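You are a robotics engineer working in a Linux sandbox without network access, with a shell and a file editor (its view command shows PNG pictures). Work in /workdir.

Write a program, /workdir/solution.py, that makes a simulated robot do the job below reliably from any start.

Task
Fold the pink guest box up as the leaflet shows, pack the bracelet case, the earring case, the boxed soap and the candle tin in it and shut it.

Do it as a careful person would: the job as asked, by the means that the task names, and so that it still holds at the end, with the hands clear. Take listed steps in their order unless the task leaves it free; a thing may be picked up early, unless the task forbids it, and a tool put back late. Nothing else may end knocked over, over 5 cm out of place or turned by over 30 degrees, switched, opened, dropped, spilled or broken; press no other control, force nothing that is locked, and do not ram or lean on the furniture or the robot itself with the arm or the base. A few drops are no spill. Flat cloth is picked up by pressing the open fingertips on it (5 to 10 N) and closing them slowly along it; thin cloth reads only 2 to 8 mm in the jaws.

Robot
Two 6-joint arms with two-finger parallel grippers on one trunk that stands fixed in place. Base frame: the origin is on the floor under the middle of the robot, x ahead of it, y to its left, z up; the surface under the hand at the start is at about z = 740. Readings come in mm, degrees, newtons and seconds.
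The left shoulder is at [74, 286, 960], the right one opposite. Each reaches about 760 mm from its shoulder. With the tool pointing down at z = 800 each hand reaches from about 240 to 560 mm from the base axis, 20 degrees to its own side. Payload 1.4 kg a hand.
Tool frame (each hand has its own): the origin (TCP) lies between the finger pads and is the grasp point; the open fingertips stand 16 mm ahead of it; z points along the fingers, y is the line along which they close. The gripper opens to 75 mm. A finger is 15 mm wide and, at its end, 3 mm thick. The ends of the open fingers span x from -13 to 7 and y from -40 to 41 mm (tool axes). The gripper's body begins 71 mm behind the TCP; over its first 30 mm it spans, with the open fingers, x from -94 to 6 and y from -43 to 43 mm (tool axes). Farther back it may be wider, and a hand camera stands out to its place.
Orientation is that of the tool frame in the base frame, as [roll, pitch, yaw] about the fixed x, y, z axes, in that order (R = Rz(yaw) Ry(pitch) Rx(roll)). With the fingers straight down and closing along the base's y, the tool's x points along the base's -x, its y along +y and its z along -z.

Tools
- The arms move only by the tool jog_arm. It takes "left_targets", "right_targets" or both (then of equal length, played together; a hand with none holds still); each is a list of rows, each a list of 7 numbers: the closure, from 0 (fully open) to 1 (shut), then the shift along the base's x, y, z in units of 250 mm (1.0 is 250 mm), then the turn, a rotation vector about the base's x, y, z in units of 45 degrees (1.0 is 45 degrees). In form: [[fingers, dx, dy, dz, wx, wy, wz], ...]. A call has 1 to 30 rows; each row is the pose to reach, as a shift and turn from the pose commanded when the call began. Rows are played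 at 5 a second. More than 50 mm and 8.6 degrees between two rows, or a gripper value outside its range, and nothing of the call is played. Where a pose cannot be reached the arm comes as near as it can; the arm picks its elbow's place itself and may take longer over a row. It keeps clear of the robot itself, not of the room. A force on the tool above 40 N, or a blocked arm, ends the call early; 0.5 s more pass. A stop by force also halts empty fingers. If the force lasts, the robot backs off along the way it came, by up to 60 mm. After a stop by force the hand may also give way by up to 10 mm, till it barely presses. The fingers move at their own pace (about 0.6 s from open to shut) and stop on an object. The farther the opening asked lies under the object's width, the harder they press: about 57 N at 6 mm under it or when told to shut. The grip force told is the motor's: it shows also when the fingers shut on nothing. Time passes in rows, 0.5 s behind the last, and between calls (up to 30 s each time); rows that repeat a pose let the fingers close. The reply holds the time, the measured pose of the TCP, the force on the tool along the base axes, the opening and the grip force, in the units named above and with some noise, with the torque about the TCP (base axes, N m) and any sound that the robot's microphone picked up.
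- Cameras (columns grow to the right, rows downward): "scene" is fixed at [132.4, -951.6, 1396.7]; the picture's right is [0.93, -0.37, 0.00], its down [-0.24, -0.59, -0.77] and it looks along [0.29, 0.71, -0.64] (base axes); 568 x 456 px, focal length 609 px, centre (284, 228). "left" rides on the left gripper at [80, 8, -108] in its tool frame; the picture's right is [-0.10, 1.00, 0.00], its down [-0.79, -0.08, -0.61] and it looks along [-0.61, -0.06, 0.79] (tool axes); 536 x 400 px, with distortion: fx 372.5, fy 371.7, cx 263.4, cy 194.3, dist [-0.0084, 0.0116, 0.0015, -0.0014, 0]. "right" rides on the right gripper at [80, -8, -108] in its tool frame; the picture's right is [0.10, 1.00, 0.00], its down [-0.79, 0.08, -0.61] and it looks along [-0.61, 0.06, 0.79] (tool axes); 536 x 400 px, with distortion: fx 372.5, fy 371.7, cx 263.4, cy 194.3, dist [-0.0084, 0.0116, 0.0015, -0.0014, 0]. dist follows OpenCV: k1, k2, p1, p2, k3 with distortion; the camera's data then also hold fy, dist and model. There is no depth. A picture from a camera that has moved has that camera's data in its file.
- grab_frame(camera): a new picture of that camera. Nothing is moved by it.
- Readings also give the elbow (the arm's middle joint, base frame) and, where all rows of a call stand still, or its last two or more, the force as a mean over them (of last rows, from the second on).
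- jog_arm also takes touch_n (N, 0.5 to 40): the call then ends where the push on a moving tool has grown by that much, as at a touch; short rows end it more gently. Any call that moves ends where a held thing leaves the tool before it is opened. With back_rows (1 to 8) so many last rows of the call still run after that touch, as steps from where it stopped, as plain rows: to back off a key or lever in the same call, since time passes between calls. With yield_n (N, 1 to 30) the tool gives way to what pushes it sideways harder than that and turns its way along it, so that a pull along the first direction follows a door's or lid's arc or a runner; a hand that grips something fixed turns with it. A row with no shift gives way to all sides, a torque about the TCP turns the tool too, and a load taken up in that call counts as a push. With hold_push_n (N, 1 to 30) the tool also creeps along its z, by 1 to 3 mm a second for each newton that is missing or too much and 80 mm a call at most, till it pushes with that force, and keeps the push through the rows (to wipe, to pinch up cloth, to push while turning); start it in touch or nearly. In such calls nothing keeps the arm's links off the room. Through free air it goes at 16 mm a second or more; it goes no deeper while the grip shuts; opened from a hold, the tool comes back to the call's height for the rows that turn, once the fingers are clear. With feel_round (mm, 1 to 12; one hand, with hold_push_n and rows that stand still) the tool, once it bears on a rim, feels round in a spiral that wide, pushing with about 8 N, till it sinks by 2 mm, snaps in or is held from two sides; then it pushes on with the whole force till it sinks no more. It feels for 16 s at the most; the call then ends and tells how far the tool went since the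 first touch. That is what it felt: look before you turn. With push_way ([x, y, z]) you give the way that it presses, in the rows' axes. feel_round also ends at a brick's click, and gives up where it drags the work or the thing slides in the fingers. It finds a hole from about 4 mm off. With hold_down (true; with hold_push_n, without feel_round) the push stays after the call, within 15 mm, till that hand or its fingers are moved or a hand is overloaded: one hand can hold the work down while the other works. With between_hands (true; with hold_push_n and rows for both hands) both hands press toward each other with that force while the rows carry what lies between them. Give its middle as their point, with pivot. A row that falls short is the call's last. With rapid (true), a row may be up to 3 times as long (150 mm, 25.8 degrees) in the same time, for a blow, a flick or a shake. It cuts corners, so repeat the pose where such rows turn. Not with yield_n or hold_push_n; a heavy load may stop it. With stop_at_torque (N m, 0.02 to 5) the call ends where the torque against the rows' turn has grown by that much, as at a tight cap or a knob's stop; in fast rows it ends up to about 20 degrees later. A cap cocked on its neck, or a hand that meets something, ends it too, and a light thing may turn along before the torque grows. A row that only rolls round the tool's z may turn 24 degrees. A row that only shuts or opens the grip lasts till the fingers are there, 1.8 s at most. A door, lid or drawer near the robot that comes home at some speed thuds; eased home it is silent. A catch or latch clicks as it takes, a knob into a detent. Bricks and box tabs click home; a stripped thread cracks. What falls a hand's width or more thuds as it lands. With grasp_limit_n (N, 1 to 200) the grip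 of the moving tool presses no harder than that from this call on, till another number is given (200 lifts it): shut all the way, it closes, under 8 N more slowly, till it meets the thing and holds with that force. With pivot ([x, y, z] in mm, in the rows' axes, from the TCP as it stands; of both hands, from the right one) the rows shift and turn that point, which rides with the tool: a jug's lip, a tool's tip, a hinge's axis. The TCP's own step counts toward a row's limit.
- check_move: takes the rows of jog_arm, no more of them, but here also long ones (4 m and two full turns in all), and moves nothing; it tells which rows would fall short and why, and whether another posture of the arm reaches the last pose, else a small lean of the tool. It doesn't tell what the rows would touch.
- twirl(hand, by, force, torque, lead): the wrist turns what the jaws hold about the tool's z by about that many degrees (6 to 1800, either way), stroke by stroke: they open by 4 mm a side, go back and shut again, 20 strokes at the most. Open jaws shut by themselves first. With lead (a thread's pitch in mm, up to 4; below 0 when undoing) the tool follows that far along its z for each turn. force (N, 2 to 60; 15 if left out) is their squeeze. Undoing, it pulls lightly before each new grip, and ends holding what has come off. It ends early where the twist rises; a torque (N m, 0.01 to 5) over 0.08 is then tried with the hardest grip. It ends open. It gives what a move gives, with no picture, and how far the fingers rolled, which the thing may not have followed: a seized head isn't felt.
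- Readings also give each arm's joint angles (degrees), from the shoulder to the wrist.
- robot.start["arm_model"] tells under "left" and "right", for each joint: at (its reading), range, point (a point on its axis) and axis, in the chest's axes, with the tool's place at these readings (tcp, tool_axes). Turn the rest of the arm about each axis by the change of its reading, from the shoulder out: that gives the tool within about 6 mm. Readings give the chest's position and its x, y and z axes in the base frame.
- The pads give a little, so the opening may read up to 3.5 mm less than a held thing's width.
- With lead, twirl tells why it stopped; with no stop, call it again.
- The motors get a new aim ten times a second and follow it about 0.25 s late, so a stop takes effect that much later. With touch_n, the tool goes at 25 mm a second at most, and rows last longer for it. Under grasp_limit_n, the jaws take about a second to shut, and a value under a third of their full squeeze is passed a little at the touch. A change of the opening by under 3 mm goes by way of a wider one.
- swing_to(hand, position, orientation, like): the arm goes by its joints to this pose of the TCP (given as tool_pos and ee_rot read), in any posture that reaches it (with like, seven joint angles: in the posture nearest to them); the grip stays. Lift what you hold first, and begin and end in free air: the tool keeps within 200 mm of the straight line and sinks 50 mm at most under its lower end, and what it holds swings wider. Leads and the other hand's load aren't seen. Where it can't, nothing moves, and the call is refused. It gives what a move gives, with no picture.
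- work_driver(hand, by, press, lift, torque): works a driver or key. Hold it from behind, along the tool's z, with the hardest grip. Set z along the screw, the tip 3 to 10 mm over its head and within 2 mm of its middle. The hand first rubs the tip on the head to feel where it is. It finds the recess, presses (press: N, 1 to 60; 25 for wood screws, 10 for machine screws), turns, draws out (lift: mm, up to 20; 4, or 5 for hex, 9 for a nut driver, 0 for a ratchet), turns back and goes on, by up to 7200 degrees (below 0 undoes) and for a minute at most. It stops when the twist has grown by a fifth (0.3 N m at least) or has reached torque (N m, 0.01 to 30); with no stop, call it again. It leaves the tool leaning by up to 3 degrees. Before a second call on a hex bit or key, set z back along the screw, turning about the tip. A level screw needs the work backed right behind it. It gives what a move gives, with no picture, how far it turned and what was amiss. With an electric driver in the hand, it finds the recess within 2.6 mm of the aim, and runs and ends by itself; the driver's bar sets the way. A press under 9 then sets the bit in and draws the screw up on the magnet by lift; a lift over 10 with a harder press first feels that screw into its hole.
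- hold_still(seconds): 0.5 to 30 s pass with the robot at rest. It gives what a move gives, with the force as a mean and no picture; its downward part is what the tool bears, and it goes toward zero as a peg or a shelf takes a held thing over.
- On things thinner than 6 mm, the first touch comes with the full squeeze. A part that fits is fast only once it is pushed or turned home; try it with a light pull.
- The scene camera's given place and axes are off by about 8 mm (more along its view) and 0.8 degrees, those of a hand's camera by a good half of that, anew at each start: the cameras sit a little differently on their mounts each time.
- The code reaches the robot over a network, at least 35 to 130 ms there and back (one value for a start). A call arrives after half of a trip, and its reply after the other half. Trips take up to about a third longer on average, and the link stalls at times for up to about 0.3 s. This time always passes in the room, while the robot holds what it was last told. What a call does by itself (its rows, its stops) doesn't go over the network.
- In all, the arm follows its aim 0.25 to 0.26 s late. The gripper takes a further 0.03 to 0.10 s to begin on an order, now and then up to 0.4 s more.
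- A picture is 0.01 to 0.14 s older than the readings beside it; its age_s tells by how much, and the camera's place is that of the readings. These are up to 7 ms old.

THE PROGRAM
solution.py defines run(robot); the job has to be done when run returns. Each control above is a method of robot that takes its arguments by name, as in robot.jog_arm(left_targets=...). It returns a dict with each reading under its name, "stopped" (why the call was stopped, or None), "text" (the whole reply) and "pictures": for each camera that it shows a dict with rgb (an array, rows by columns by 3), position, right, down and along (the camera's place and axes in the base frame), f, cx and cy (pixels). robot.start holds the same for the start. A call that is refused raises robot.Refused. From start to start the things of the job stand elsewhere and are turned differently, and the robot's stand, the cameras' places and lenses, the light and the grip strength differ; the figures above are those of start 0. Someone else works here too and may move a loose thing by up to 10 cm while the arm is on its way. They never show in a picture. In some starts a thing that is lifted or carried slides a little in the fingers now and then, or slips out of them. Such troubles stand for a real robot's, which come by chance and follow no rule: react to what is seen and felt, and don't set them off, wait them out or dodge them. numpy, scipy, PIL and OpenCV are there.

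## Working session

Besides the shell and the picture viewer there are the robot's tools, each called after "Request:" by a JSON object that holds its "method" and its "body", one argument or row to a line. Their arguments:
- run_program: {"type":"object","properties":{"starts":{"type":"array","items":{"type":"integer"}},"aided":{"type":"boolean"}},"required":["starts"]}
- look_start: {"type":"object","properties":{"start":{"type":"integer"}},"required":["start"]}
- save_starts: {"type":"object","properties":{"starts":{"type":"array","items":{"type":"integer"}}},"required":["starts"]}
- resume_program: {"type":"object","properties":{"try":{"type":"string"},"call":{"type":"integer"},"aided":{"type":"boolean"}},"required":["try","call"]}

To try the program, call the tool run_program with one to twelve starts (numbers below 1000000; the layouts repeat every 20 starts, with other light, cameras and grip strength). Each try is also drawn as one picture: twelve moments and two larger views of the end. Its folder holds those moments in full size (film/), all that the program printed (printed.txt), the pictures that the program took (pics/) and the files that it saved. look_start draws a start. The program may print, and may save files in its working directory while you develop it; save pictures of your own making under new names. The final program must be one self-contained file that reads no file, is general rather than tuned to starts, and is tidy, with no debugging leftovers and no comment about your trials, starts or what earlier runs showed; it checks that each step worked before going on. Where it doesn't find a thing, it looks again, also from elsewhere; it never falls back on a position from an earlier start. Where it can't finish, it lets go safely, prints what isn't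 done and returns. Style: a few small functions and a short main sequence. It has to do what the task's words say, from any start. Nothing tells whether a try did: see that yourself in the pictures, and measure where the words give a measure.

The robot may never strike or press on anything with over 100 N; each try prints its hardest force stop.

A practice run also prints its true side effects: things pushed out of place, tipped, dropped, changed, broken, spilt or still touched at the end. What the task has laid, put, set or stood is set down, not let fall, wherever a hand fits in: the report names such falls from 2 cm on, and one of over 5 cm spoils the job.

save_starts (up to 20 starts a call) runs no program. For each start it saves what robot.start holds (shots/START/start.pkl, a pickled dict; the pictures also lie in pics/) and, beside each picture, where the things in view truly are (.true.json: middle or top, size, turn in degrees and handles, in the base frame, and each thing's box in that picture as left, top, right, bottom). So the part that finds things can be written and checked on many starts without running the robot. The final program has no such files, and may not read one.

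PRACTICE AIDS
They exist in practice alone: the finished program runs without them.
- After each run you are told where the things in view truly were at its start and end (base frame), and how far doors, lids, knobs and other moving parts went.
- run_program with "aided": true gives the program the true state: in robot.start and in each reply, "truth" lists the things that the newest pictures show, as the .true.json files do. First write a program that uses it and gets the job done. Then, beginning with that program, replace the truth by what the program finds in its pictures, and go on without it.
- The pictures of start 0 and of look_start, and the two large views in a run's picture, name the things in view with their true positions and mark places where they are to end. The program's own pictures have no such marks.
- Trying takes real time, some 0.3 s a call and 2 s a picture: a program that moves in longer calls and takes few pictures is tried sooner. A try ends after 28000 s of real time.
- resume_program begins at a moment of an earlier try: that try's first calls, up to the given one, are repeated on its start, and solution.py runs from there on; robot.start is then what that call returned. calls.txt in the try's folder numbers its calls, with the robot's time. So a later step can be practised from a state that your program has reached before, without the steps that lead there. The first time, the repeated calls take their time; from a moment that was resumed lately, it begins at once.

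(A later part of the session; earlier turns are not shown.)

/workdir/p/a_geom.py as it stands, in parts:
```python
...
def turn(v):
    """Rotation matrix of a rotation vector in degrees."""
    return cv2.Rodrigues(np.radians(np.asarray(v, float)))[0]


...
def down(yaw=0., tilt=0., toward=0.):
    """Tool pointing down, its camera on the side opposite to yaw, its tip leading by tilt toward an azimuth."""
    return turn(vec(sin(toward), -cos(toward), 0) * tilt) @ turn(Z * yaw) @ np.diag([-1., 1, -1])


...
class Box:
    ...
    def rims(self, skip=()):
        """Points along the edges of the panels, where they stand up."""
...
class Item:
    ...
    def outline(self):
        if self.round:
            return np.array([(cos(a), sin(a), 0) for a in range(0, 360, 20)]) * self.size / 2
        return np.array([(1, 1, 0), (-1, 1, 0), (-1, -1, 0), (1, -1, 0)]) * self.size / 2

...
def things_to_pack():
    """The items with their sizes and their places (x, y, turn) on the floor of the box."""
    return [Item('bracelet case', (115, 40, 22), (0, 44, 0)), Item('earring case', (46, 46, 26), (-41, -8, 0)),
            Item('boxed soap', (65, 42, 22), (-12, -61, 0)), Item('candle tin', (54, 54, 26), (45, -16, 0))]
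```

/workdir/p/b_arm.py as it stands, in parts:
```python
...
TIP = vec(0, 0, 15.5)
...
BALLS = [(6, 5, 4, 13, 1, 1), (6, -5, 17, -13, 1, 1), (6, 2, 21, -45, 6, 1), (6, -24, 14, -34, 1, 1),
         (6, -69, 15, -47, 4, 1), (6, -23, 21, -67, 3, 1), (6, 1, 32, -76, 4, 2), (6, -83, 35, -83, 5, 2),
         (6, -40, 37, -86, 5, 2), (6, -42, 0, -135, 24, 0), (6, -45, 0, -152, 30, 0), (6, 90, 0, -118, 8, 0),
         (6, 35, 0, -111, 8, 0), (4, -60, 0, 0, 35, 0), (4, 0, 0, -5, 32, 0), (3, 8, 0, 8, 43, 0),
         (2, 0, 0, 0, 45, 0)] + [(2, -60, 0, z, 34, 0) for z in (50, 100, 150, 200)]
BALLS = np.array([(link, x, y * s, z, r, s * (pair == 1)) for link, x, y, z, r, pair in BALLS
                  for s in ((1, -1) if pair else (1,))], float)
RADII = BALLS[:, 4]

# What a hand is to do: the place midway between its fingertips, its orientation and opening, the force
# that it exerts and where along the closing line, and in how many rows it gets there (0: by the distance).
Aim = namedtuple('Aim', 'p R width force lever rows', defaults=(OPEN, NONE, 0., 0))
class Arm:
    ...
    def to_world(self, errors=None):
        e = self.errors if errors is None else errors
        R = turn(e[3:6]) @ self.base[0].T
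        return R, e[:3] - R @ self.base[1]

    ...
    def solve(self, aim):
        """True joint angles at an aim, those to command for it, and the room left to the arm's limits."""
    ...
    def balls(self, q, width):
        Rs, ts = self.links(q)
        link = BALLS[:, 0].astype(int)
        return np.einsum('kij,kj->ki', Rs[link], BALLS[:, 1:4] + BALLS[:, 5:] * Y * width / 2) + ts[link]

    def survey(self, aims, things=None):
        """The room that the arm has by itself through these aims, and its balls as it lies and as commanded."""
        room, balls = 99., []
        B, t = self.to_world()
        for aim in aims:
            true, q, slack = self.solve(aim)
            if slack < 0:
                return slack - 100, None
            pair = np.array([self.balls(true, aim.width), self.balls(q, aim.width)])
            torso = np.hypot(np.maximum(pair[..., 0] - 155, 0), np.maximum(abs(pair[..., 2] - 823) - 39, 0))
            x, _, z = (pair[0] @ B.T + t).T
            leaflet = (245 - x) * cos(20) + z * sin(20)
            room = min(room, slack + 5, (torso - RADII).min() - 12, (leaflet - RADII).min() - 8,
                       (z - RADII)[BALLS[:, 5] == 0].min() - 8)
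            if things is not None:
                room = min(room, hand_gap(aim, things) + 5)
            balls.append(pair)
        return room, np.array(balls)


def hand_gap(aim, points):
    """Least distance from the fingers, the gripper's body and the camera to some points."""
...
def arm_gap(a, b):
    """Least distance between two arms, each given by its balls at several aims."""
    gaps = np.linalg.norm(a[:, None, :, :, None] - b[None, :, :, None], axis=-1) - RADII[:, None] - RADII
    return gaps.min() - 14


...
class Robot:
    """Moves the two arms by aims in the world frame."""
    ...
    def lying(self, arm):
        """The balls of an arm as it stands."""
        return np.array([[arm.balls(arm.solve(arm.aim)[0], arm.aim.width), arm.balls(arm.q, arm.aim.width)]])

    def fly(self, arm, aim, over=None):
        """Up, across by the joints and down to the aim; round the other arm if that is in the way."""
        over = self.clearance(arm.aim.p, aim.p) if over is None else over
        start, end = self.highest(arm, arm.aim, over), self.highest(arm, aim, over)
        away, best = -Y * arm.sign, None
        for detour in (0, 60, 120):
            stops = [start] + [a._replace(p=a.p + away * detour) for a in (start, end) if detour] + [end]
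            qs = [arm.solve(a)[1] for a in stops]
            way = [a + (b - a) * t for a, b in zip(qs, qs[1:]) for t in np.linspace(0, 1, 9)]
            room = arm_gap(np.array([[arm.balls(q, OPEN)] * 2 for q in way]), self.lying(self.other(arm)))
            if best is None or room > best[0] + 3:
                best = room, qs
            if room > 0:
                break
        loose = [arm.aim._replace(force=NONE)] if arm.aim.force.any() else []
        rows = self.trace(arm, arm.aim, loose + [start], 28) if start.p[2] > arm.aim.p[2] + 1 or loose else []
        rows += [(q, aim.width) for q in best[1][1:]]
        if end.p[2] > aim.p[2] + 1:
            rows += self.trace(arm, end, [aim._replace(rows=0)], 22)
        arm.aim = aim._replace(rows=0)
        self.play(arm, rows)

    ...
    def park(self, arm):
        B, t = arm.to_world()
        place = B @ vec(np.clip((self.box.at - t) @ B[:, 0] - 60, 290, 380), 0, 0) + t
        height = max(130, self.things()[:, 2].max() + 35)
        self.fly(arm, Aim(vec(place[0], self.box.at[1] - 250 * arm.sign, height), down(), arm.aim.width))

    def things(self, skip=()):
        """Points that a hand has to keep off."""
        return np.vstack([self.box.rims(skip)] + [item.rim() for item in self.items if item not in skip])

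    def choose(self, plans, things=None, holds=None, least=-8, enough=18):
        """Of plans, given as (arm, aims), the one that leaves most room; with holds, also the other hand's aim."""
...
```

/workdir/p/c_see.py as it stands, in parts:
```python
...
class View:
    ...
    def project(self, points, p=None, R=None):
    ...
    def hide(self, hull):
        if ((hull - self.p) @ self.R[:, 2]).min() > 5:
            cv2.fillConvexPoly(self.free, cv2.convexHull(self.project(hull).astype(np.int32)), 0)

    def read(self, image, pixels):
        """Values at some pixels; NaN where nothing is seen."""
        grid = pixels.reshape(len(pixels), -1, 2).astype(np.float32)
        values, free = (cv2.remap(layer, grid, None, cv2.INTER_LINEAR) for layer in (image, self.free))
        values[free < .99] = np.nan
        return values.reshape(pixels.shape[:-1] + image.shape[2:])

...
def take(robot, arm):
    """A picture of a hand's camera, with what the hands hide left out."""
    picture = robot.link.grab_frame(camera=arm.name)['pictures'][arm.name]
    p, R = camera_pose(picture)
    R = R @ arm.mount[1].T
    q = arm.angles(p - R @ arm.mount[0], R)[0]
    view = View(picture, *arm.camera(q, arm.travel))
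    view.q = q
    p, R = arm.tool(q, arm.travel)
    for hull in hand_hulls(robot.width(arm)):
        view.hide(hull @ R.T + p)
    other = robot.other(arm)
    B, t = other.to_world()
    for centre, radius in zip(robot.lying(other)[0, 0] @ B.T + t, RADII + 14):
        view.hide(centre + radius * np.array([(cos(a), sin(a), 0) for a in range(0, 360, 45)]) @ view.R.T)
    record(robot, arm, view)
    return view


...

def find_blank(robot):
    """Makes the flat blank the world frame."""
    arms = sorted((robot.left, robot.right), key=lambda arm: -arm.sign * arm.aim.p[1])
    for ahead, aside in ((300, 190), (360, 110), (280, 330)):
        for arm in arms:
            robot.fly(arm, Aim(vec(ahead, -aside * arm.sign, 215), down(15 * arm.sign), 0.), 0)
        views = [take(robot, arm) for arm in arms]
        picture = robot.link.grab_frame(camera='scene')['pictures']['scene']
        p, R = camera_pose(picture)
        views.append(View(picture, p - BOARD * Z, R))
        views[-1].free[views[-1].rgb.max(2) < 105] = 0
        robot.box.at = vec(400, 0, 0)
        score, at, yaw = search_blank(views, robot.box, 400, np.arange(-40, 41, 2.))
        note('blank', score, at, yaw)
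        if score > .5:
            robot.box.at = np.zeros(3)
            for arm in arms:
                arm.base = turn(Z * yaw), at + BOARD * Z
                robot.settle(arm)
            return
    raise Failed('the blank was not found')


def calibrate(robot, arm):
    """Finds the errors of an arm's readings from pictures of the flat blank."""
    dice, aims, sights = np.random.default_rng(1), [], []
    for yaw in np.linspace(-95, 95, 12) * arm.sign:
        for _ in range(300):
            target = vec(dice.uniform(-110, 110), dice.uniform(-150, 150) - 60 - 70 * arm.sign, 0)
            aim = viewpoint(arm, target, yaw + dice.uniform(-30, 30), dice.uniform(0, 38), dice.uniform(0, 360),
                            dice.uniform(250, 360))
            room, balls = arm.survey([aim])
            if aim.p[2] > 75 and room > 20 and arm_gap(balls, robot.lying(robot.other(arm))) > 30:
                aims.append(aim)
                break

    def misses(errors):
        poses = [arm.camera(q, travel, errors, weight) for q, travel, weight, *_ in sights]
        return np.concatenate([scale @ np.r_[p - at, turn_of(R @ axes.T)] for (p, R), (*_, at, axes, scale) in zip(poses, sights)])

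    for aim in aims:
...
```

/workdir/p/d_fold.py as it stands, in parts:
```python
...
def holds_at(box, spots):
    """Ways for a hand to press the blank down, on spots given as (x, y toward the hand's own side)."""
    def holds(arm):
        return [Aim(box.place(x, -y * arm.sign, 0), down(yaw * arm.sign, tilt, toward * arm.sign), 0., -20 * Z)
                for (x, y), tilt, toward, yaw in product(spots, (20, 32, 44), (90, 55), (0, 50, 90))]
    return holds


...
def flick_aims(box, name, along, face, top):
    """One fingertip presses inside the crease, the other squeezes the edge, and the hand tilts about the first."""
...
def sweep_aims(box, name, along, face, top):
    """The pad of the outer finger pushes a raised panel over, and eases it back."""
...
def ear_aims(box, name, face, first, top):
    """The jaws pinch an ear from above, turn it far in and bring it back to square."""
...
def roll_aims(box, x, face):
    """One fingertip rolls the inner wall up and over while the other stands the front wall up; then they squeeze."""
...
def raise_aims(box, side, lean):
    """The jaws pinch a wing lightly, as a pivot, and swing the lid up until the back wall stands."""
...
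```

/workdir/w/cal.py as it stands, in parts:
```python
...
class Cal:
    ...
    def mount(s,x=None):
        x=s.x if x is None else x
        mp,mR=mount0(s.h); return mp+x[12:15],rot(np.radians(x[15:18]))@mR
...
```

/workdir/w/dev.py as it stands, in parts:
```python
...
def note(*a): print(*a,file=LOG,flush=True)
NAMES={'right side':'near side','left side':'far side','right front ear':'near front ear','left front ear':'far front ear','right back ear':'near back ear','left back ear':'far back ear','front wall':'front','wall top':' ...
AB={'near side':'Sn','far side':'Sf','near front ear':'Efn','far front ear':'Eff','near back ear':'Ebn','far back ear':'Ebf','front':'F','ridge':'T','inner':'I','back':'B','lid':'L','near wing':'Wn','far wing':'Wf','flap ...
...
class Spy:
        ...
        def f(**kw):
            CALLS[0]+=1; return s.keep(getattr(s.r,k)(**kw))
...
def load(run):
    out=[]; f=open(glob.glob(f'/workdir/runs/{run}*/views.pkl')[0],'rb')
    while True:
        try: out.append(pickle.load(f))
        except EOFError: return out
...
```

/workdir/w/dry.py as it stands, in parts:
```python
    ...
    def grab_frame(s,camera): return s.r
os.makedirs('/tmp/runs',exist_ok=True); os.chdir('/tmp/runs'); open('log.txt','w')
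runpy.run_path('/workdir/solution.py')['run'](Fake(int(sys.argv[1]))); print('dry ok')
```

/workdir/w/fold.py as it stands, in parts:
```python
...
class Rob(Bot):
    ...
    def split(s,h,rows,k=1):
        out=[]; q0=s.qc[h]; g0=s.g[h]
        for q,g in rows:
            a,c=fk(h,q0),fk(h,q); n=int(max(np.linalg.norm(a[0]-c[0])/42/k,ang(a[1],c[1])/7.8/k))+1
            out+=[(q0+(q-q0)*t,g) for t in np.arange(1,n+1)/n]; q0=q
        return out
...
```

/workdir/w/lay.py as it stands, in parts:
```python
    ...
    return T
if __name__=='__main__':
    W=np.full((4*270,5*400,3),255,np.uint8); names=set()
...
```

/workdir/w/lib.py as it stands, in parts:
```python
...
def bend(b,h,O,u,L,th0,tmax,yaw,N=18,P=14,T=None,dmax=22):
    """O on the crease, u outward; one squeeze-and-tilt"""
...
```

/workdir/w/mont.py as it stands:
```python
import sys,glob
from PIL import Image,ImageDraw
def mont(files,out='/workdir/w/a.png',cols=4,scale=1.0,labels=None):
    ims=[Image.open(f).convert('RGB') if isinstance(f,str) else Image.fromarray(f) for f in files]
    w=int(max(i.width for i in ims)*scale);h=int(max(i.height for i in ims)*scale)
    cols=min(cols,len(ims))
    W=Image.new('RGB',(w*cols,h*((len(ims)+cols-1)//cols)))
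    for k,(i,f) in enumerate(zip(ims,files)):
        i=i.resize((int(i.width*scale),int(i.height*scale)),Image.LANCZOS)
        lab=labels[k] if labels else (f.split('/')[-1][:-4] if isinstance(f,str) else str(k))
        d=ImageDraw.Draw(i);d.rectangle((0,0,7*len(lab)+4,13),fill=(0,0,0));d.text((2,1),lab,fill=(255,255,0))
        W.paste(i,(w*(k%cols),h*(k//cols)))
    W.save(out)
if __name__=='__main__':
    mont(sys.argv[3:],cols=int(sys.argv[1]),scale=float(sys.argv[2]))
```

View /workdir/w/a.png

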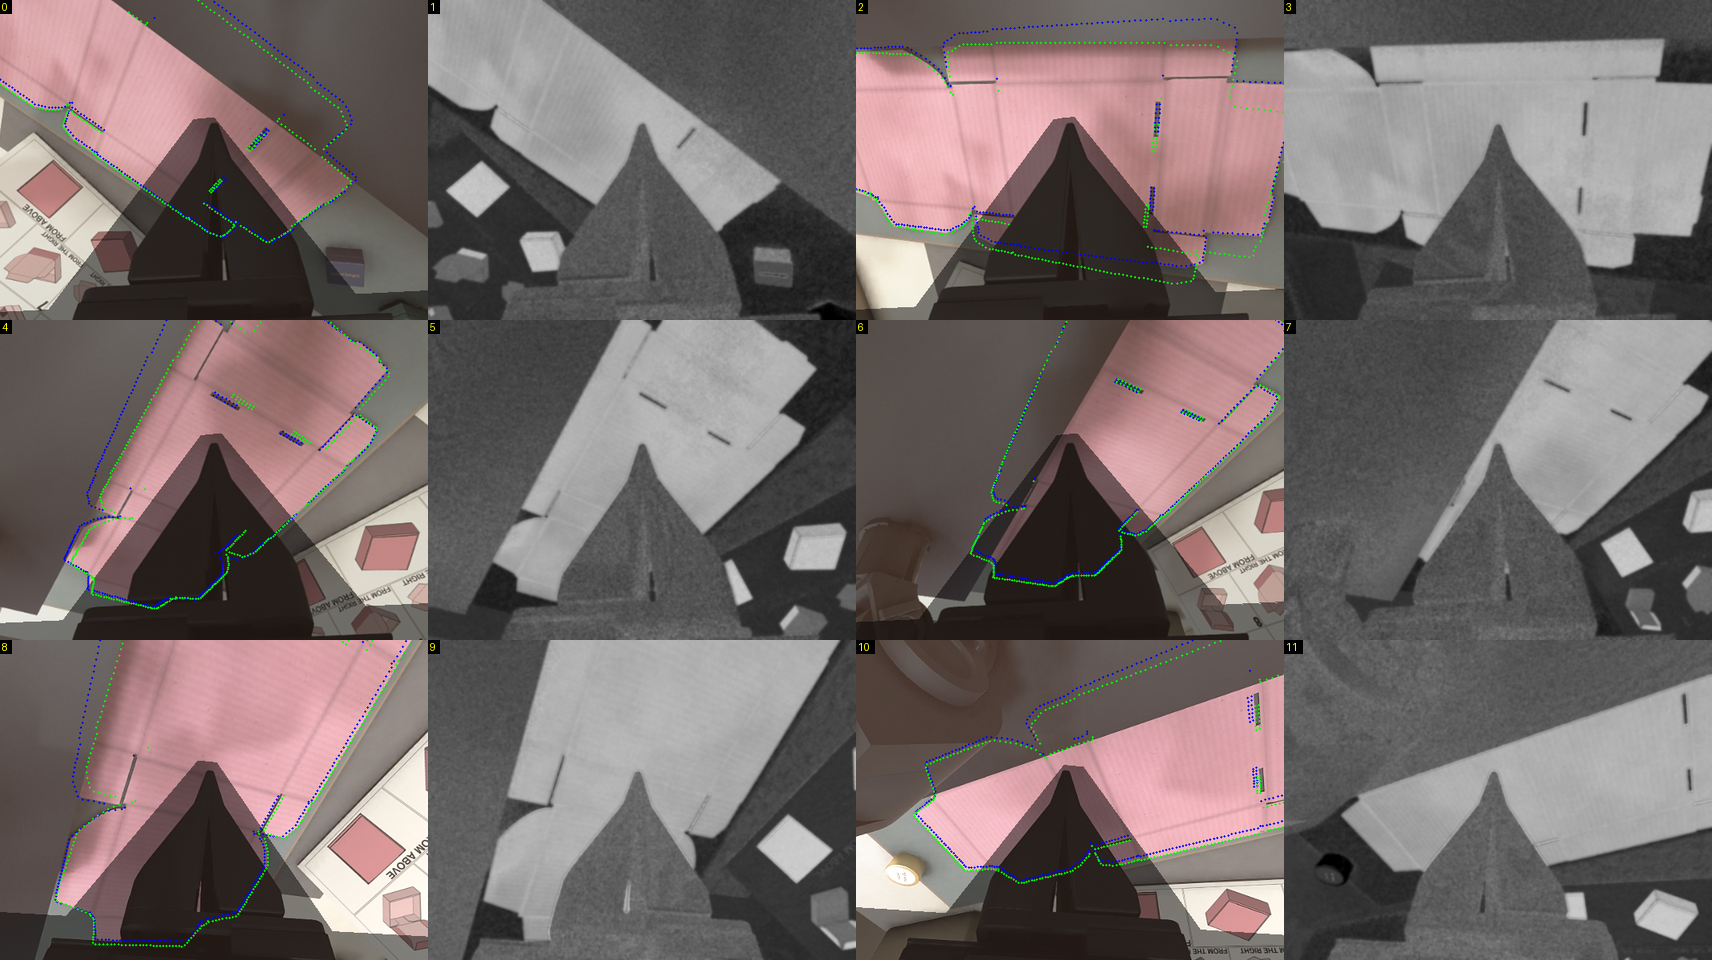

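```bash
cd /workdir; python3 - <<'E'
s=open('/workdir/p/c_see.py').read()
s=s.replace("""        if ((hull - self.p) @ self.R[:, 2]).min() > 5:
            cv2.fillConvexPoly(self.free, cv2.convexHull(self.project(hull).astype(np.int32)), 0)
""","""        hull = hull[(hull - self.p) @ self.R[:, 2] > 15]
        if len(hull):
            cv2.fillConvexPoly(self.free, cv2.convexHull(self.project(hull).astype(np.int32)), 0)
""")
s=s.replace("""    other = robot.other(arm)
    B, t = other.to_world()
""","""    B, t = arm.to_world()
    view.hide(TRUNK @ B.T + t)
    other = robot.other(arm)
    B, t = other.to_world()
""")
s=s.replace("""            if aim.p[2] > 75 and room > 20 and arm_gap(balls, robot.lying(robot.other(arm))) > 30:""",
"""            if aim.p[2] > 75 and room > 20 and in_sight(arm, aim, target) and arm_gap(balls, robot.lying(robot.other(arm))) > 30:""")
s=s.replace("""def find_blank(robot):""","""def in_sight(arm, aim, target):
    \"\"\"Whether the trunk leaves the view from an aim to a target and its surroundings free.\"\"\"
    B, t = arm.to_world()
    eye, target = (aim.p + aim.R @ (arm.mount[0] - TIP) - t) @ B, (target - t) @ B
    return np.interp(TRUNK[-1, 2], (target[2], eye[2]), (target[0], eye[0])) > TRUNK[-1, 0] + 45


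def find_blank(robot):""")
open('/workdir/p/c_see.py','w').write(s)
s=open('/workdir/p/b_arm.py').read()
s=s.replace("RADII = BALLS[:, 4]\n","RADII = BALLS[:, 4]\nTRUNK = np.array(list(product(np.linspace(-60, 163, 8), range(-420, 421, 30), (784, 864))))\n")
s=s.replace("""        room, balls = 99., []
        B, t = self.to_world()
        for aim in aims:""","""        room, balls = 99., []
        for aim in aims:""")
a=s.index("            torso = np.hypot"); b=s.index("            if things is not None:")
s=s[:a]+"            room = min(room, slack + 5, self.room(pair))\n"+s[b:]
s=s.replace("""    def survey(self,""","""    def room(self, pairs):
        \"\"\"How far the balls of the arm, as it lies and as commanded, are from the trunk, the leaflet and the table.\"\"\"
        B, t = self.to_world()
        trunk = np.hypot(np.maximum(pairs[..., 0] - 155, 0), np.maximum(abs(pairs[..., 2] - 823) - 39, 0))
        x, _, z = np.moveaxis(pairs[..., 0, :, :] @ B.T + t, -1, 0)
        leaflet = (245 - x) * cos(20) + z * sin(20)
        return min((trunk - RADII).min() - 12, (leaflet - RADII).min() - 8, (z - RADII)[..., BALLS[:, 5] == 0].min() - 8)

    def survey(self,""")
a=s.index("        away, best = -Y * arm.sign, None"); b=s.index("        loose = [arm.aim")
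s=s[:a]+"""        best = None
        for ahead, aside in ((0, 0), (40, 0), (0, 60), (40, 60), (0, 120), (80, 0)):
            detour = [a._replace(p=a.p + vec(ahead, -aside * arm.sign, 0)) for a in (start, end) if ahead or aside]
            _, qs, slacks = zip(*map(arm.solve, [start, *detour, end]))
            way = np.array([[arm.balls(a + (b - a) * t, max(aim.width, arm.aim.width))] * 2
                            for a, b in zip(qs, qs[1:]) for t in np.linspace(0, 1, 9)])
            room = min(arm_gap(way, self.lying(self.other(arm))), arm.room(way), *slacks[1:-1])
            if best is None or room > best[0] + 3:
                best = room, qs
            if room > 0:
                break
"""+s[b:]
open('/workdir/p/b_arm.py','w').write(s)
E
cat > w/feas.py <<'E'
import sys,os; os.makedirs('/tmp/runs',exist_ok=True); os.chdir('/tmp/runs'); sys.path.insert(0,'/workdir/w')
from dev import *
import dev
class Lk:
    start=pickle.load(open('/workdir/shots/17/start.pkl','rb'))
def bot(x,y,leaf=500,**bend):
    """box at base (x,y); leaflet as if the blank began at base x=leaf"""
    r=Robot(Lk)
    for a in (r.left,r.right):
        a.base=np.eye(3),vec(leaf,y,752); a.aim=Aim(vec(np.clip(x-60,290,380)-leaf,-250*a.sign,130),down()); a.q=a.solve(a.aim)[1]
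    r.box.at=vec(x-leaf,0,0); r.box.bend.update({k.replace('_',' '):v for k,v in bend.items()}); return r
last=[0]
def nt(*a): last[0]=a[-1]
dev.note=nt
def room(r,plans,things=None,holds=None,**k):
    try: r.choose(plans,things,holds,**k)
    except Failed: pass
    return max(last[0],-99)
UP={k:90 for k in PANELS if 'side' in k or k[-3:]=='ear' or k in('front','ridge','inner')}
SIDES={'far side':90,'near side':90}
def table(title,fs,xs=range(280,501,20),ys=(45,0,-50,-100,-150,-195),**bend):
    print(title,list(xs))
    for y in ys: print(f'{y:5d}',' | '.join(' '.join(f'{f(bot(x,y,**bend)):3.0f}' for x in xs) for f in fs),flush=True)
def flick(name,al,arm,top=33): return lambda r:room(r,[(getattr(r,arm),flick_aims(r.box,name,-a*getattr(r,arm).sign,f,top)) for a,f in product(al,(90,-90))],r.things(PANELS))
def sweep(name,al,arm,sp,top): return lambda r:room(r,[(getattr(r,arm),sweep_aims(r.box,name,-a*getattr(r,arm).sign,f,top)) for a,f in product(al,(90,-90))],r.things(PANELS),holds_at(r.box,sp))
def ear(name,arm,sp,top): return lambda r:room(r,[(getattr(r,arm),ear_aims(r.box,name,f,fi,top)) for fi,f in product(range(0,70,8),(90,-90))],None,holds_at(r.box,sp))
if __name__=='__main__':
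  if sys.argv[1]=='0':
    for name in ('far side','near side'):
        table(name+' flick R|L',[flick(name,(66,75,50),a) for a in('right','left')])
        table(name+' sweep R|L',[sweep(name,(66,75,50),a,[(0,82),(30,82),(0,110)],155) for a in('right','left')],**{name:20})
  if sys.argv[1]=='1':
    xs=range(340,461,20)
    table('back ears far|near',[ear(n+' back ear','right',[(0,82),(0,110)],158) for n in('far','near')],xs,**SIDES)
    table('front ears far|near',[ear(n+' front ear','left',[(-15,55),(-15,120)],140) for n in('far','near')],xs,**SIDES)
    table('inner flick|roll',[flick('inner',(-8,8),'left',42),lambda r:room(r,[(r.left,roll_aims(r.box,x,f)) for x,f in product((-15,10),(0,180))],r.things(PANELS),holds_at(r.box,[(-15,55),(-15,40),(-15,70)]))],xs,**SIDES,inner=10)
    sp=[(0,-50),(0,-25),(0,0)]
    for name in ('far wing','near wing','flap'):
        table(name+' flick|sweep',[flick(name,(0,20,-20),'right'),sweep(name,(0,20,-20),'right',sp,160 if 'w' in name else 115)],xs,**UP,**{name:12})
    table('raise',[lambda r:room(r,[(r.right,raise_aims(r.box,f,l)) for l,f in product((15,8),(1,-1))],None,holds_at(r.box,[(0,20),(0,50)]))],xs,**UP,flap=70,far_wing=90,near_wing=90)
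E
(timeout 500 python3 w/feas.py 0 > /tmp/f0.txt 2>&1 &) ; timeout 500 python3 w/feas.py 1 > /tmp/f1.txt 2>&1; sleep 20; cat /tmp/f0.txt /tmp/f1.txt
```

```text
far side flick R|L [280, 300, 320, 340, 360, 380, 400, 420, 440, 460, 480, 500]
   45  18  18  18  18  13 -99   6 -99 -99 -99 -99 -99 |  18  18  18  18  18  18  18  18  18 -99 -99 -99
    0  18  18  18  18  18  18  18  18 -99 -99 -99 -99 |  18  18  18  18  18  18  18  18 -99 -99 -99 -99
  -50  18  18  18  18  18  18  18  18  18 -99 -99 -99 |  18  18  18  18 -99 -99 -99 -99 -99 -99 -99 -99
 -100  18  18  18  18  18  18  18  18  18   7 -99 -99 |  18  18 -99 -99 -99 -99 -99 -99 -99 -99 -99 -99
 -150  18  18  18  18  18  18  18  18  18  18 -99 -99 | -99 -99 -99 -99 -99 -99 -99 -99 -99 -99 -99 -99
 -195  18  18  18  18  18  18  18  18  18  18 -99 -99 | -99 -99 -99 -99 -99 -99 -99 -99 -99 -99 -99 -99
far side sweep R|L [280, 300, 320, 340, 360, 380, 400, 420, 440, 460, 480, 500]
   45   7  18  18  18  18 -99 -99 -99 -99 -99 -99 -99 |   3  18  18  18  18  18  18  18  18  18 -99 -99
    0   6  18  18  18  18  18  18  16  18 -99 -99 -99 |   6  18  18  18  18  18  18  16  18 -99 -99 -99
  -50   3  18  18  18  18  18  18  18  18  18 -99 -99 |   7  18  18  18  18 -99 -99 -99 -99 -99 -99 -99
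 -100  -2  15  18  18  18  18  18  18  18  18 -99 -99 |   7  18  18 -99 -99 -99 -99 -99 -99 -99 -99 -99
 -150  -9   8  18  18  18  18  18  18  18  18   9 -99 | -99 -99 -99 -99 -99 -99 -99 -99 -99 -99 -99 -99
 -195 -14   2  18  18  18  18  18  18  18  18  11 -99 | -99 -99 -99 -99 -99 -99 -99 -99 -99 -99 -99 -99
near side flick R|L [280, 300, 320, 340, 360, 380, 400, 420, 440, 460, 480, 500]
   45 -21 -18 -18 -18  -4  15  18  18  15 -99 -99 -99 | -19 -18 -18 -18  -5  13  18  18  18  18  18  18
    0 -19 -18 -18 -18  -4  14  18  18  18  18 -99 -99 | -19 -18 -18 -18  -4  14  18  18  18  18 -99 -99
  -50 -18 -18 -18 -18  -5  13  18  18  18  18  18  18 | -22 -18 -18 -17  -3  15  18  18   9 -99 -99 -99
 -100 -18 -18 -18 -18  -7  11  18  18  18  18  18  18 | -29 -18 -18 -15   0  17 -99 -99 -99 -99 -99 -99
 -150 -18 -18 -18 -18  -9   9  18  18  18  18  18  18 | -33 -18 -18 -15 -99 -99 -99 -99 -99 -99 -99 -99
 -195 -18 -18 -18 -18 -12   6  18  18  18  18  18  18 | -99 -99 -99 -99 -99 -99 -99 -99 -99 -99 -99 -99
near side sweep R|L [280, 300, 320, 340, 360, 380, 400, 420, 440, 460, 480, 500]
   45 -18 -18 -18   1  18  18  18  18  18  18  18 -99 | -18 -18 -18   1  18  18  18  18  18  18  18  18
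    0 -18 -18 -18   1  18  18  18  18  18  18  18  18 | -18 -18 -18   1  18  18  18  18  18  18  18  18
  -50 -18 -18 -18   1  18  18  18  18  18  18  18  18 | -18 -18 -18   1  18  18  18  18  18  18  18 -99
 -100 -18 -18 -18   1  18  18  18  18  18  18  18  18 | -18 -18 -18   1  18  18  18  18  18 -99 -99 -99
 -150 -18 -18 -18   1  18  18  18  18  18  18  18  18 | -18 -18 -18   1  18  18 -99 -99 -99 -99 -99 -99
 -195 -18 -18 -18   1  18  18  18  18  18  18  18  18 | -18 -18 -18 -99 -99 -99 -99 -99 -99 -99 -99 -99
back ears far|near [340, 360, 380, 400, 420, 440, 460]
   45  18  18  18  18  18 -99 -99 |  18  18  18  18  18  18  18
    0  18  18  18  18  18  18 -99 |  18  18  18  18  18  18  18
  -50  18  18  18  18  18  18  18 |  18  18  18  18  18  18  18
 -100  18  18  18  18  18  18  18 |  18  18  18  18  18  18  18
 -150  18  18  18  18  18  18  18 |  18  18  18  18  18  18  18
 -195  18  18  18  18  18  18  18 |  18  18  18  18  18  18  18
front ears far|near [340, 360, 380, 400, 420, 440, 460]
   45  18  18  18  18  18  18  18 |  18  18  18  18  18  18  18
    0  18  18  18  18  18  18 -99 |  18  18  18  18  18  18  18
  -50  18  18  18  18  13 -99 -99 |  18  18  18  18  18  18  18
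 -100  18  18  18 -99 -99 -99 -99 |  18  18  18  18  18  18 -99
 -150  18 -99 -99 -99 -99 -99 -99 |  18  18  18   9 -99 -99 -99
 -195 -99 -99 -99 -99 -99 -99 -99 | -99 -99 -99 -99 -99 -99 -99
inner flick|roll [340, 360, 380, 400, 420, 440, 460]
   45  18  18  18  18  18  18  18 |  18  18  18  18  18  18  18
    0  18  18  18  18  18  18 -99 |  18  18  18  18  18  18  18
  -50  18  18  18  14 -99 -99 -99 |  18  18  18  18  18  18  18
 -100  10 -99 -99 -99 -99 -99 -99 |  18  18  18  18  18  18 -99
 -150 -99 -99 -99 -99 -99 -99 -99 |  18  18  18  18 -99 -99 -99
 -195 -99 -99 -99 -99 -99 -99 -99 |  18 -99 -99 -99 -99 -99 -99
far wing flick|sweep [340, 360, 380, 400, 420, 440, 460]
   45  18  18  18  18  18  18  18 |  18  18  18  18  18  18  18
    0  18  18  18  18  18  18  18 |  18  18  18  18  18  18  18
  -50  18  18  18  18  18  18  18 |  18  18  18  18  18  18  18
 -100  18  18  18  18  18  18  18 |  18  18  18  18  18  18  18
 -150  18  18  18  18  18  18  18 |  18  18  18  18  18  17  10
 -195  18  18  18  18  18  18  18 |  18  18  18  17  10   8   8
near wing flick|sweep [340, 360, 380, 400, 420, 440, 460]
   45 -16   2  18  18  18  18  18 |  11  18  18  18  18  18  18
    0 -18  -1  17  18  18  18  18 |  11  18  18  18  18  18  18
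  -50 -18  -5  13  18  18  18  18 |  11  18  18  18  18  18  18
 -100 -18  -2  16  18  18  18  18 |  11  18  18  18  18  18  18
 -150 -17   1  18  18  18  18  18 |  11  18  18  18  18  17  10
 -195 -15   3  18  18  18  18  18 |  11  18  18  17  10   8   8
flap flick|sweep [340, 360, 380, 400, 420, 440, 460]
   45  18  18  18  18  18  18  18 |  18  18  18  18  18  18  18
    0  18  18  18  18  18  18  18 |  18  18  18  18  18  18  18
  -50  18  18  18  18  18  18  18 |  18  18  18  18  18  18  18
 -100  18  18  18  18  18  18  18 |  18  18  18  18  18  18  18
 -150  18  18  18  18  18  18  18 |  18  18  18  18  18  17  10
 -195  18  18  18  18  18  18  18 |  18  18  18  17  10   8   8
raise [340, 360, 380, 400, 420, 440, 460]
   45  10  10  10  10  10  10   8
    0  10  10  10  10  10  10  10
  -50  15  15  14  15  17  18  18
 -100  18  18  18  18  18  18  18
 -150  18  18  18  18  18  18  18
 -195  18  17  15  15  15  15  10
```

```bash
cd /workdir; cat > w/show.py <<'E'
"""show.py RUN[,RUN] TAGREGEX [cols scale max]"""
import sys,re; sys.path.insert(0,'/workdir/w')
from dev import *
from mont import mont
ims=[];labs=[]
for run in sys.argv[1].split(','):
    for k,e in enumerate(load(run)):
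        if re.search(sys.argv[2],e['tag']): ims.append(cv2.imdecode(e['png'],1)); labs.append(f"{run[4:]} {k} {e['arm'][0]} {e['tag']}")
a=sys.argv[3:]+[5,.7,25][len(sys.argv)-3:]
mont(ims[:int(a[2])],cols=int(a[0]),scale=float(a[1]),labels=labs)
E
python3 w/show.py 044_start0,044_start2 'survey|110|55' 5 .72 26
```

```text
(no output)
```

View /workdir/w/a.png

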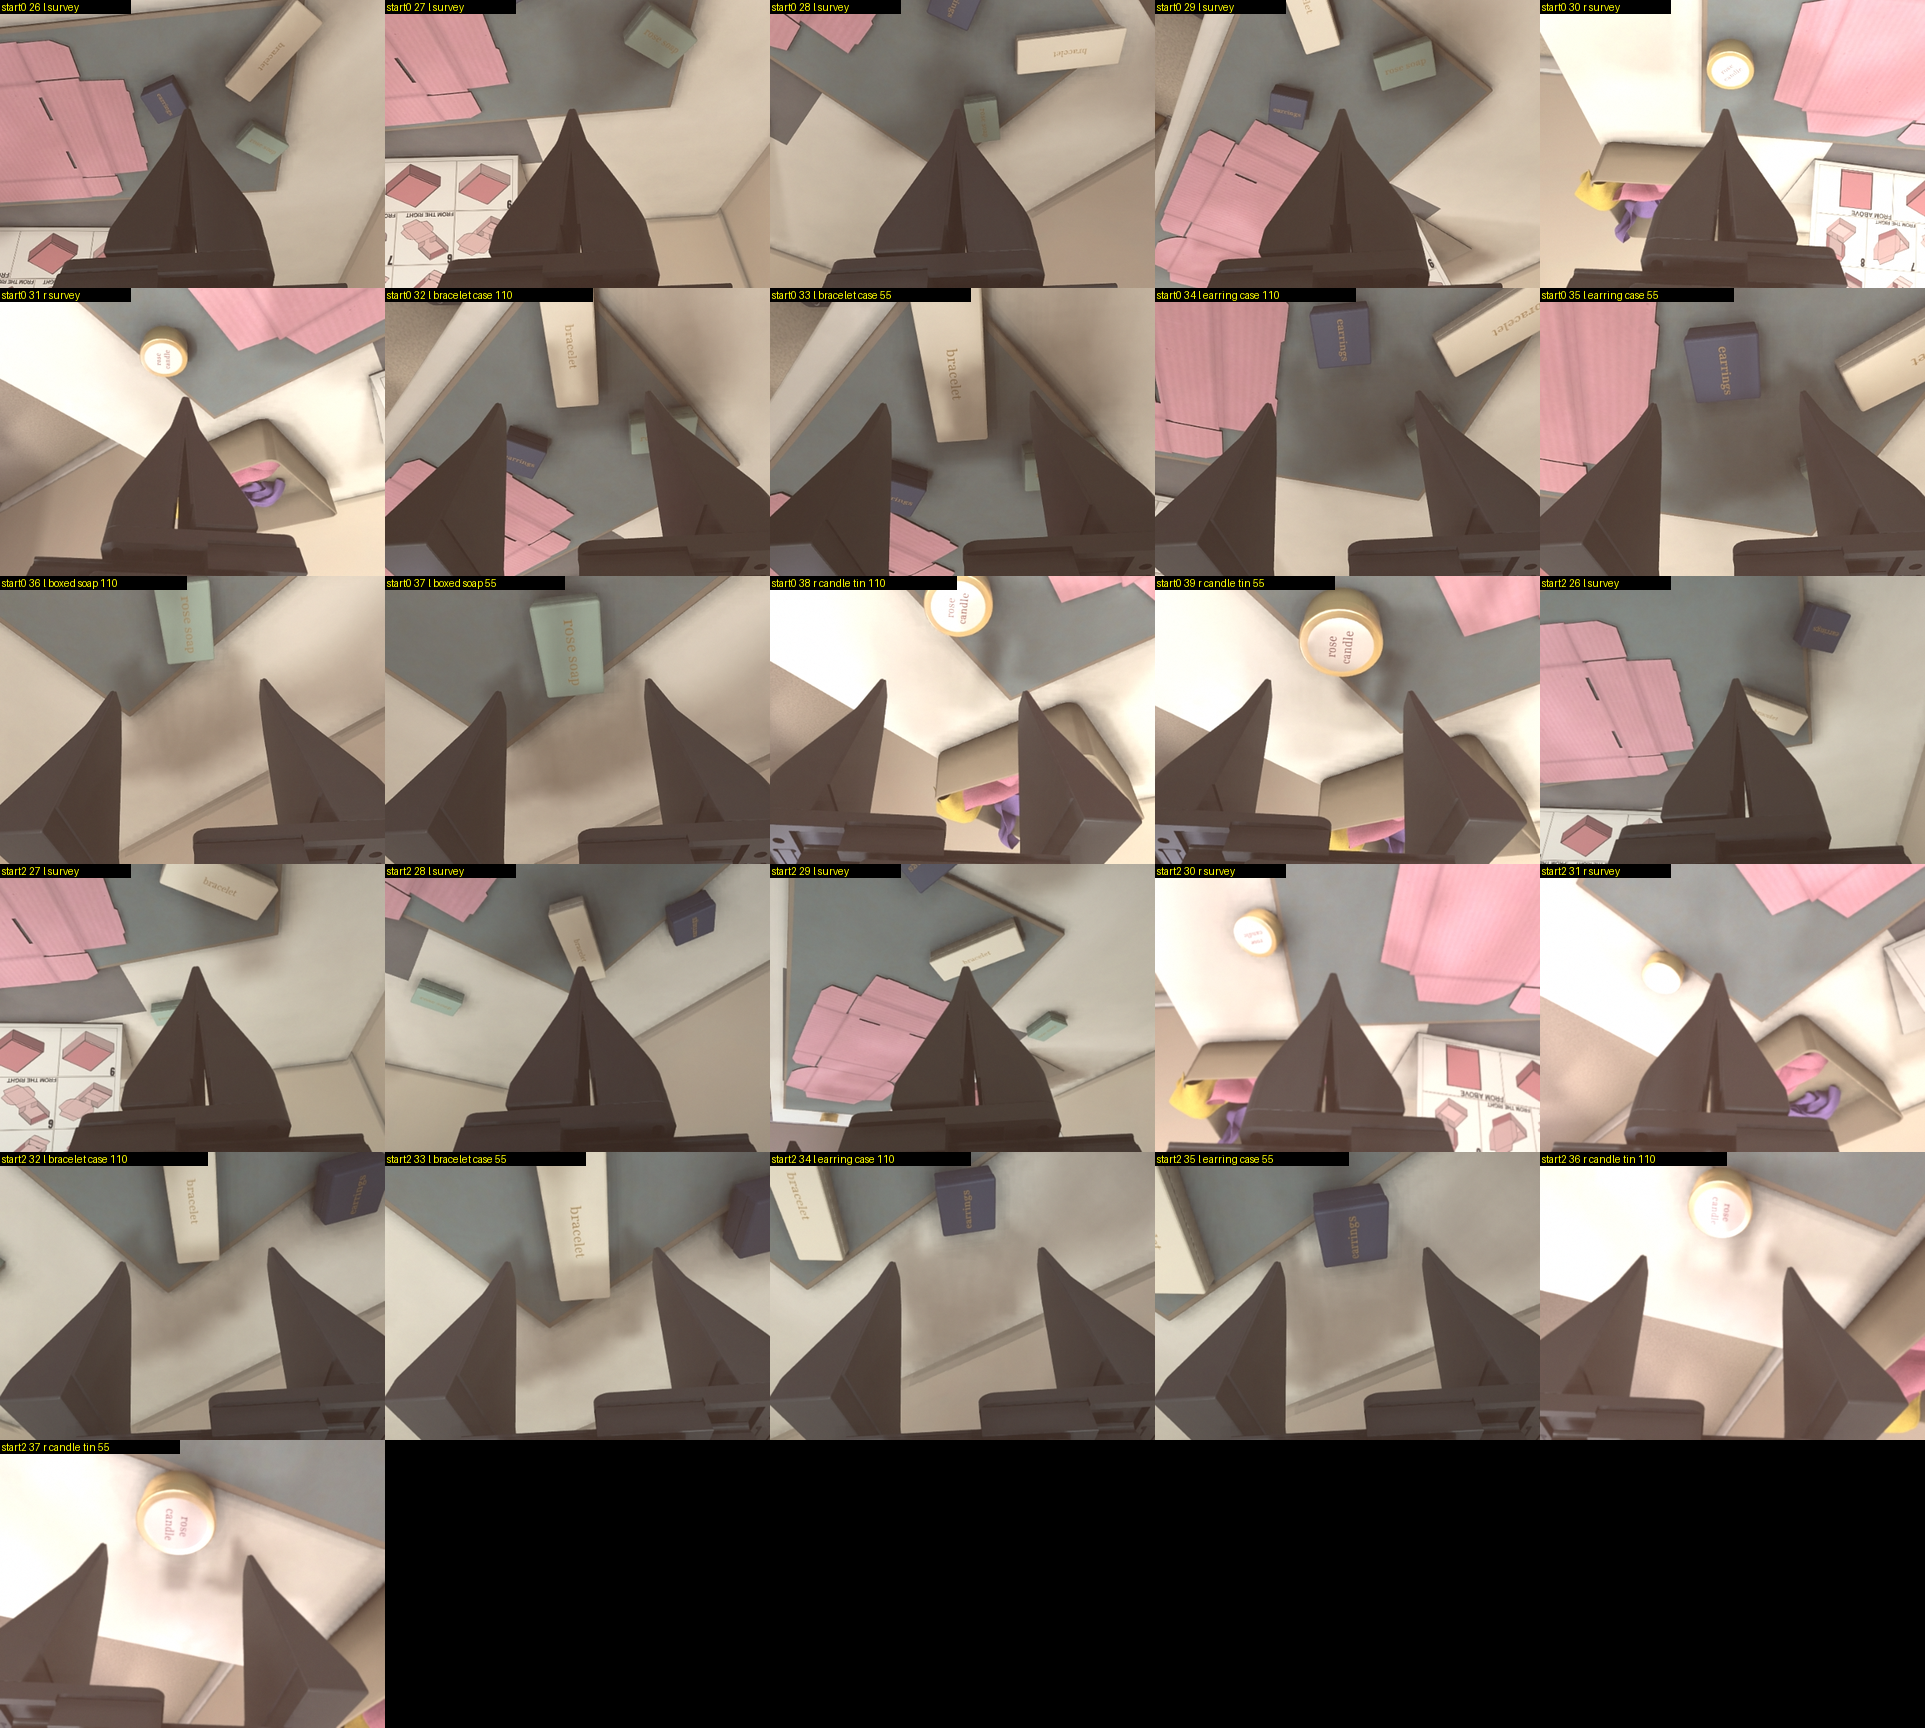

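```bash
cd /workdir; cat > w/t25.py <<'E'
import sys; sys.path.insert(0,'/workdir/w')
from feas import *
from scipy.optimize import minimize
box=Box(); box.bend.update(UP); box.bend.update({'flap':70,'far wing':93,'near wing':93,'back':32}); rims=box.rims()
items=things_to_pack()
def gap(a,b):
    A,B=a.outline()@a.R.T+a.at,b.outline()@b.R.T+b.at
    d=np.array([(cos(t),sin(t),0) for t in range(0,360,15)]); return ((A@d.T).min(0)-(B@d.T).max(0)).max()
def score(v,yaws,spins,show=False):
    out=[]; pts=rims
    for k,it in enumerate(items):
        it.at=vec(v[2*k],v[2*k+1],it.size[2]/2); it.R=turn(Z*yaws[k]); o=it.outline()@it.R.T+it.at
        g=[76-abs(o[:,0]).max(),75-o[:,1].max(),o[:,1].min()+85]+[gap(it,b) for b in items[:k]]
        best=max((hand_gap(Aim(it.at-5*Z,down(yaws[k]+s,l,yaws[k]+s),it.size[1 if s%180==0 else 0]+7),pts),s,l) for s in spins[k] for l in (0,-12))
        out+=g+[best[0]+1]; pts=np.vstack([pts,it.rim()])
        if show: print(it.name,it.at[:2],yaws[k],np.array(g),best)
    out=np.array(out); return -np.log(np.exp(-out/1.5).sum())*1.5
rng=np.random.default_rng(int(sys.argv[1])); res=[]
import time; t0=time.time()
while time.time()-t0<150:
    yaws=[rng.choice([0,90]),0,rng.choice([0,90]),0]; spins=[(0,180) if yaws[0]==90 else (0,),(0,-90),(0,180) if yaws[2]==90 else (0,),(0,45,90,135,-45)]
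    v=max((rng.uniform(-50,50,8) for _ in range(40)),key=lambda v:score(v,yaws,spins))
    r=minimize(lambda v:-score(v,yaws,spins),v,method='BFGS',options=dict(maxiter=40,eps=.3)); res.append((-r.fun,r.x,yaws,spins))
res.sort(key=lambda r:-r[0]); print(len(res))
for r in res[:3]: print(round(r[0],1)); score(*r[1:],True)
E
python3 w/t25.py 0 > /tmp/o0 & python3 w/t25.py 1; wait; cat /tmp/o0
```

```text
15
-0.1
bracelet case [41.4  7.8] 90 [14.6  9.7 35.3] (np.float64(4.299508994602739), 180, 0)
earring case [ -6.4 -60.8] 0 [ 46.6 112.8   1.2   4.9] (np.float64(0.7801625516387602), 0, 0)
boxed soap [-33.1  41.5] 0 [ 10.4  12.5 105.5  22.   58.2] (np.float64(3.8696238341793965), 0, 0)
candle tin [-44.6 -10.9] 0 [ 4.4 59.3 47.5 39.   3.9  4.7] (np.float64(3.0299380880790103), -45, 0)
-0.5
bracelet case [0.9 9.8] 90 [55.1  7.7 37.3] (np.float64(36.03448495460784), 180, 0)
earring case [-47.4 -39.1] 0 [ 5.6 91.1 22.9  5.3] (np.float64(6.5581585392415), 0, 0)
boxed soap [43.7 24.4] 90 [11.3 18.1 76.9  1.8 47.5] (np.float64(1.0352420855712765), 180, 0)
candle tin [-47.7  26.5] 0 [ 1.3 21.9 84.9  1.6 16.  43.4] (np.float64(6.652650890478307), 0, 0)
-0.7
bracelet case [-11.2 -47.3] 0 [  7.3 102.3  17.7] (np.float64(3.120806687142391), 0, 0)
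earring case [-42.5  37.1] 0 [10.5 14.9 99.1 41.4] (np.float64(6.972650378058107), 0, 0)
boxed soap [34.7 -3.6] 0 [ 8.8 57.6 60.4  2.6 21.7] (np.float64(0.8537474970156573), 0, 0)
candle tin [17.5 45. ] 0 [ 31.5   3.4 103.4  45.6  10.    1. ] (np.float64(0.1824315525962703), -45, 0)
16
-0.4
bracelet case [12.6  3.1] 0 [ 5.9 51.9 68.1] (np.float64(17.333485383845638), 0, 0)
earring case [-4.9 49. ] 0 [ 48.1   3.  111.    2.9] (np.float64(5.020296727049116), -90, 0)
boxed soap [ 31.  -46.7] 0 [ 12.5 100.7  17.3   8.8  51.7] (np.float64(0.2454547989892255), 0, 0)
candle tin [-31.  -46.5] 0 [18.  94.9 11.9  3.1 46.   2.5] (np.float64(0.9542640540034597), 90, 0)
-1.5
bracelet case [-3.2 -0.9] 0 [15.3 55.9 64.1] (np.float64(28.82316329115008), 0, 0)
earring case [-0.6 48.3] 0 [ 52.4   3.7 110.3   6.1] (np.float64(7.389516457812732), -90, 0)
boxed soap [ 18.1 -48.5] 0 [ 25.4 102.5  15.5   6.6  52.8] (np.float64(-1.6034774548472344), 0, 0)
candle tin [-43.8 -55.5] 0 [  5.2 103.9   3.    8.   56.3   2.4] (np.float64(-0.44515746484323415), 45, 0)
-1.5
bracelet case [ -2.3 -24.2] 90 [53.7 41.7  3.3] (np.float64(40.599999999999994), 0, 0)
earring case [-45.9  40.7] 0 [  7.1  11.3 102.7   0.6] (np.float64(3.3633171436613187), 0, 0)
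boxed soap [-44.8 -40.5] 90 [10.2 83.  12.   1.5 25.7] (np.float64(-0.0978727944830311), 0, 0)
candle tin [45.5 17.2] 0 [ 3.5 31.2 75.6  0.8 41.4 46.6] (np.float64(0.5764894939656031), 135, 0)
```

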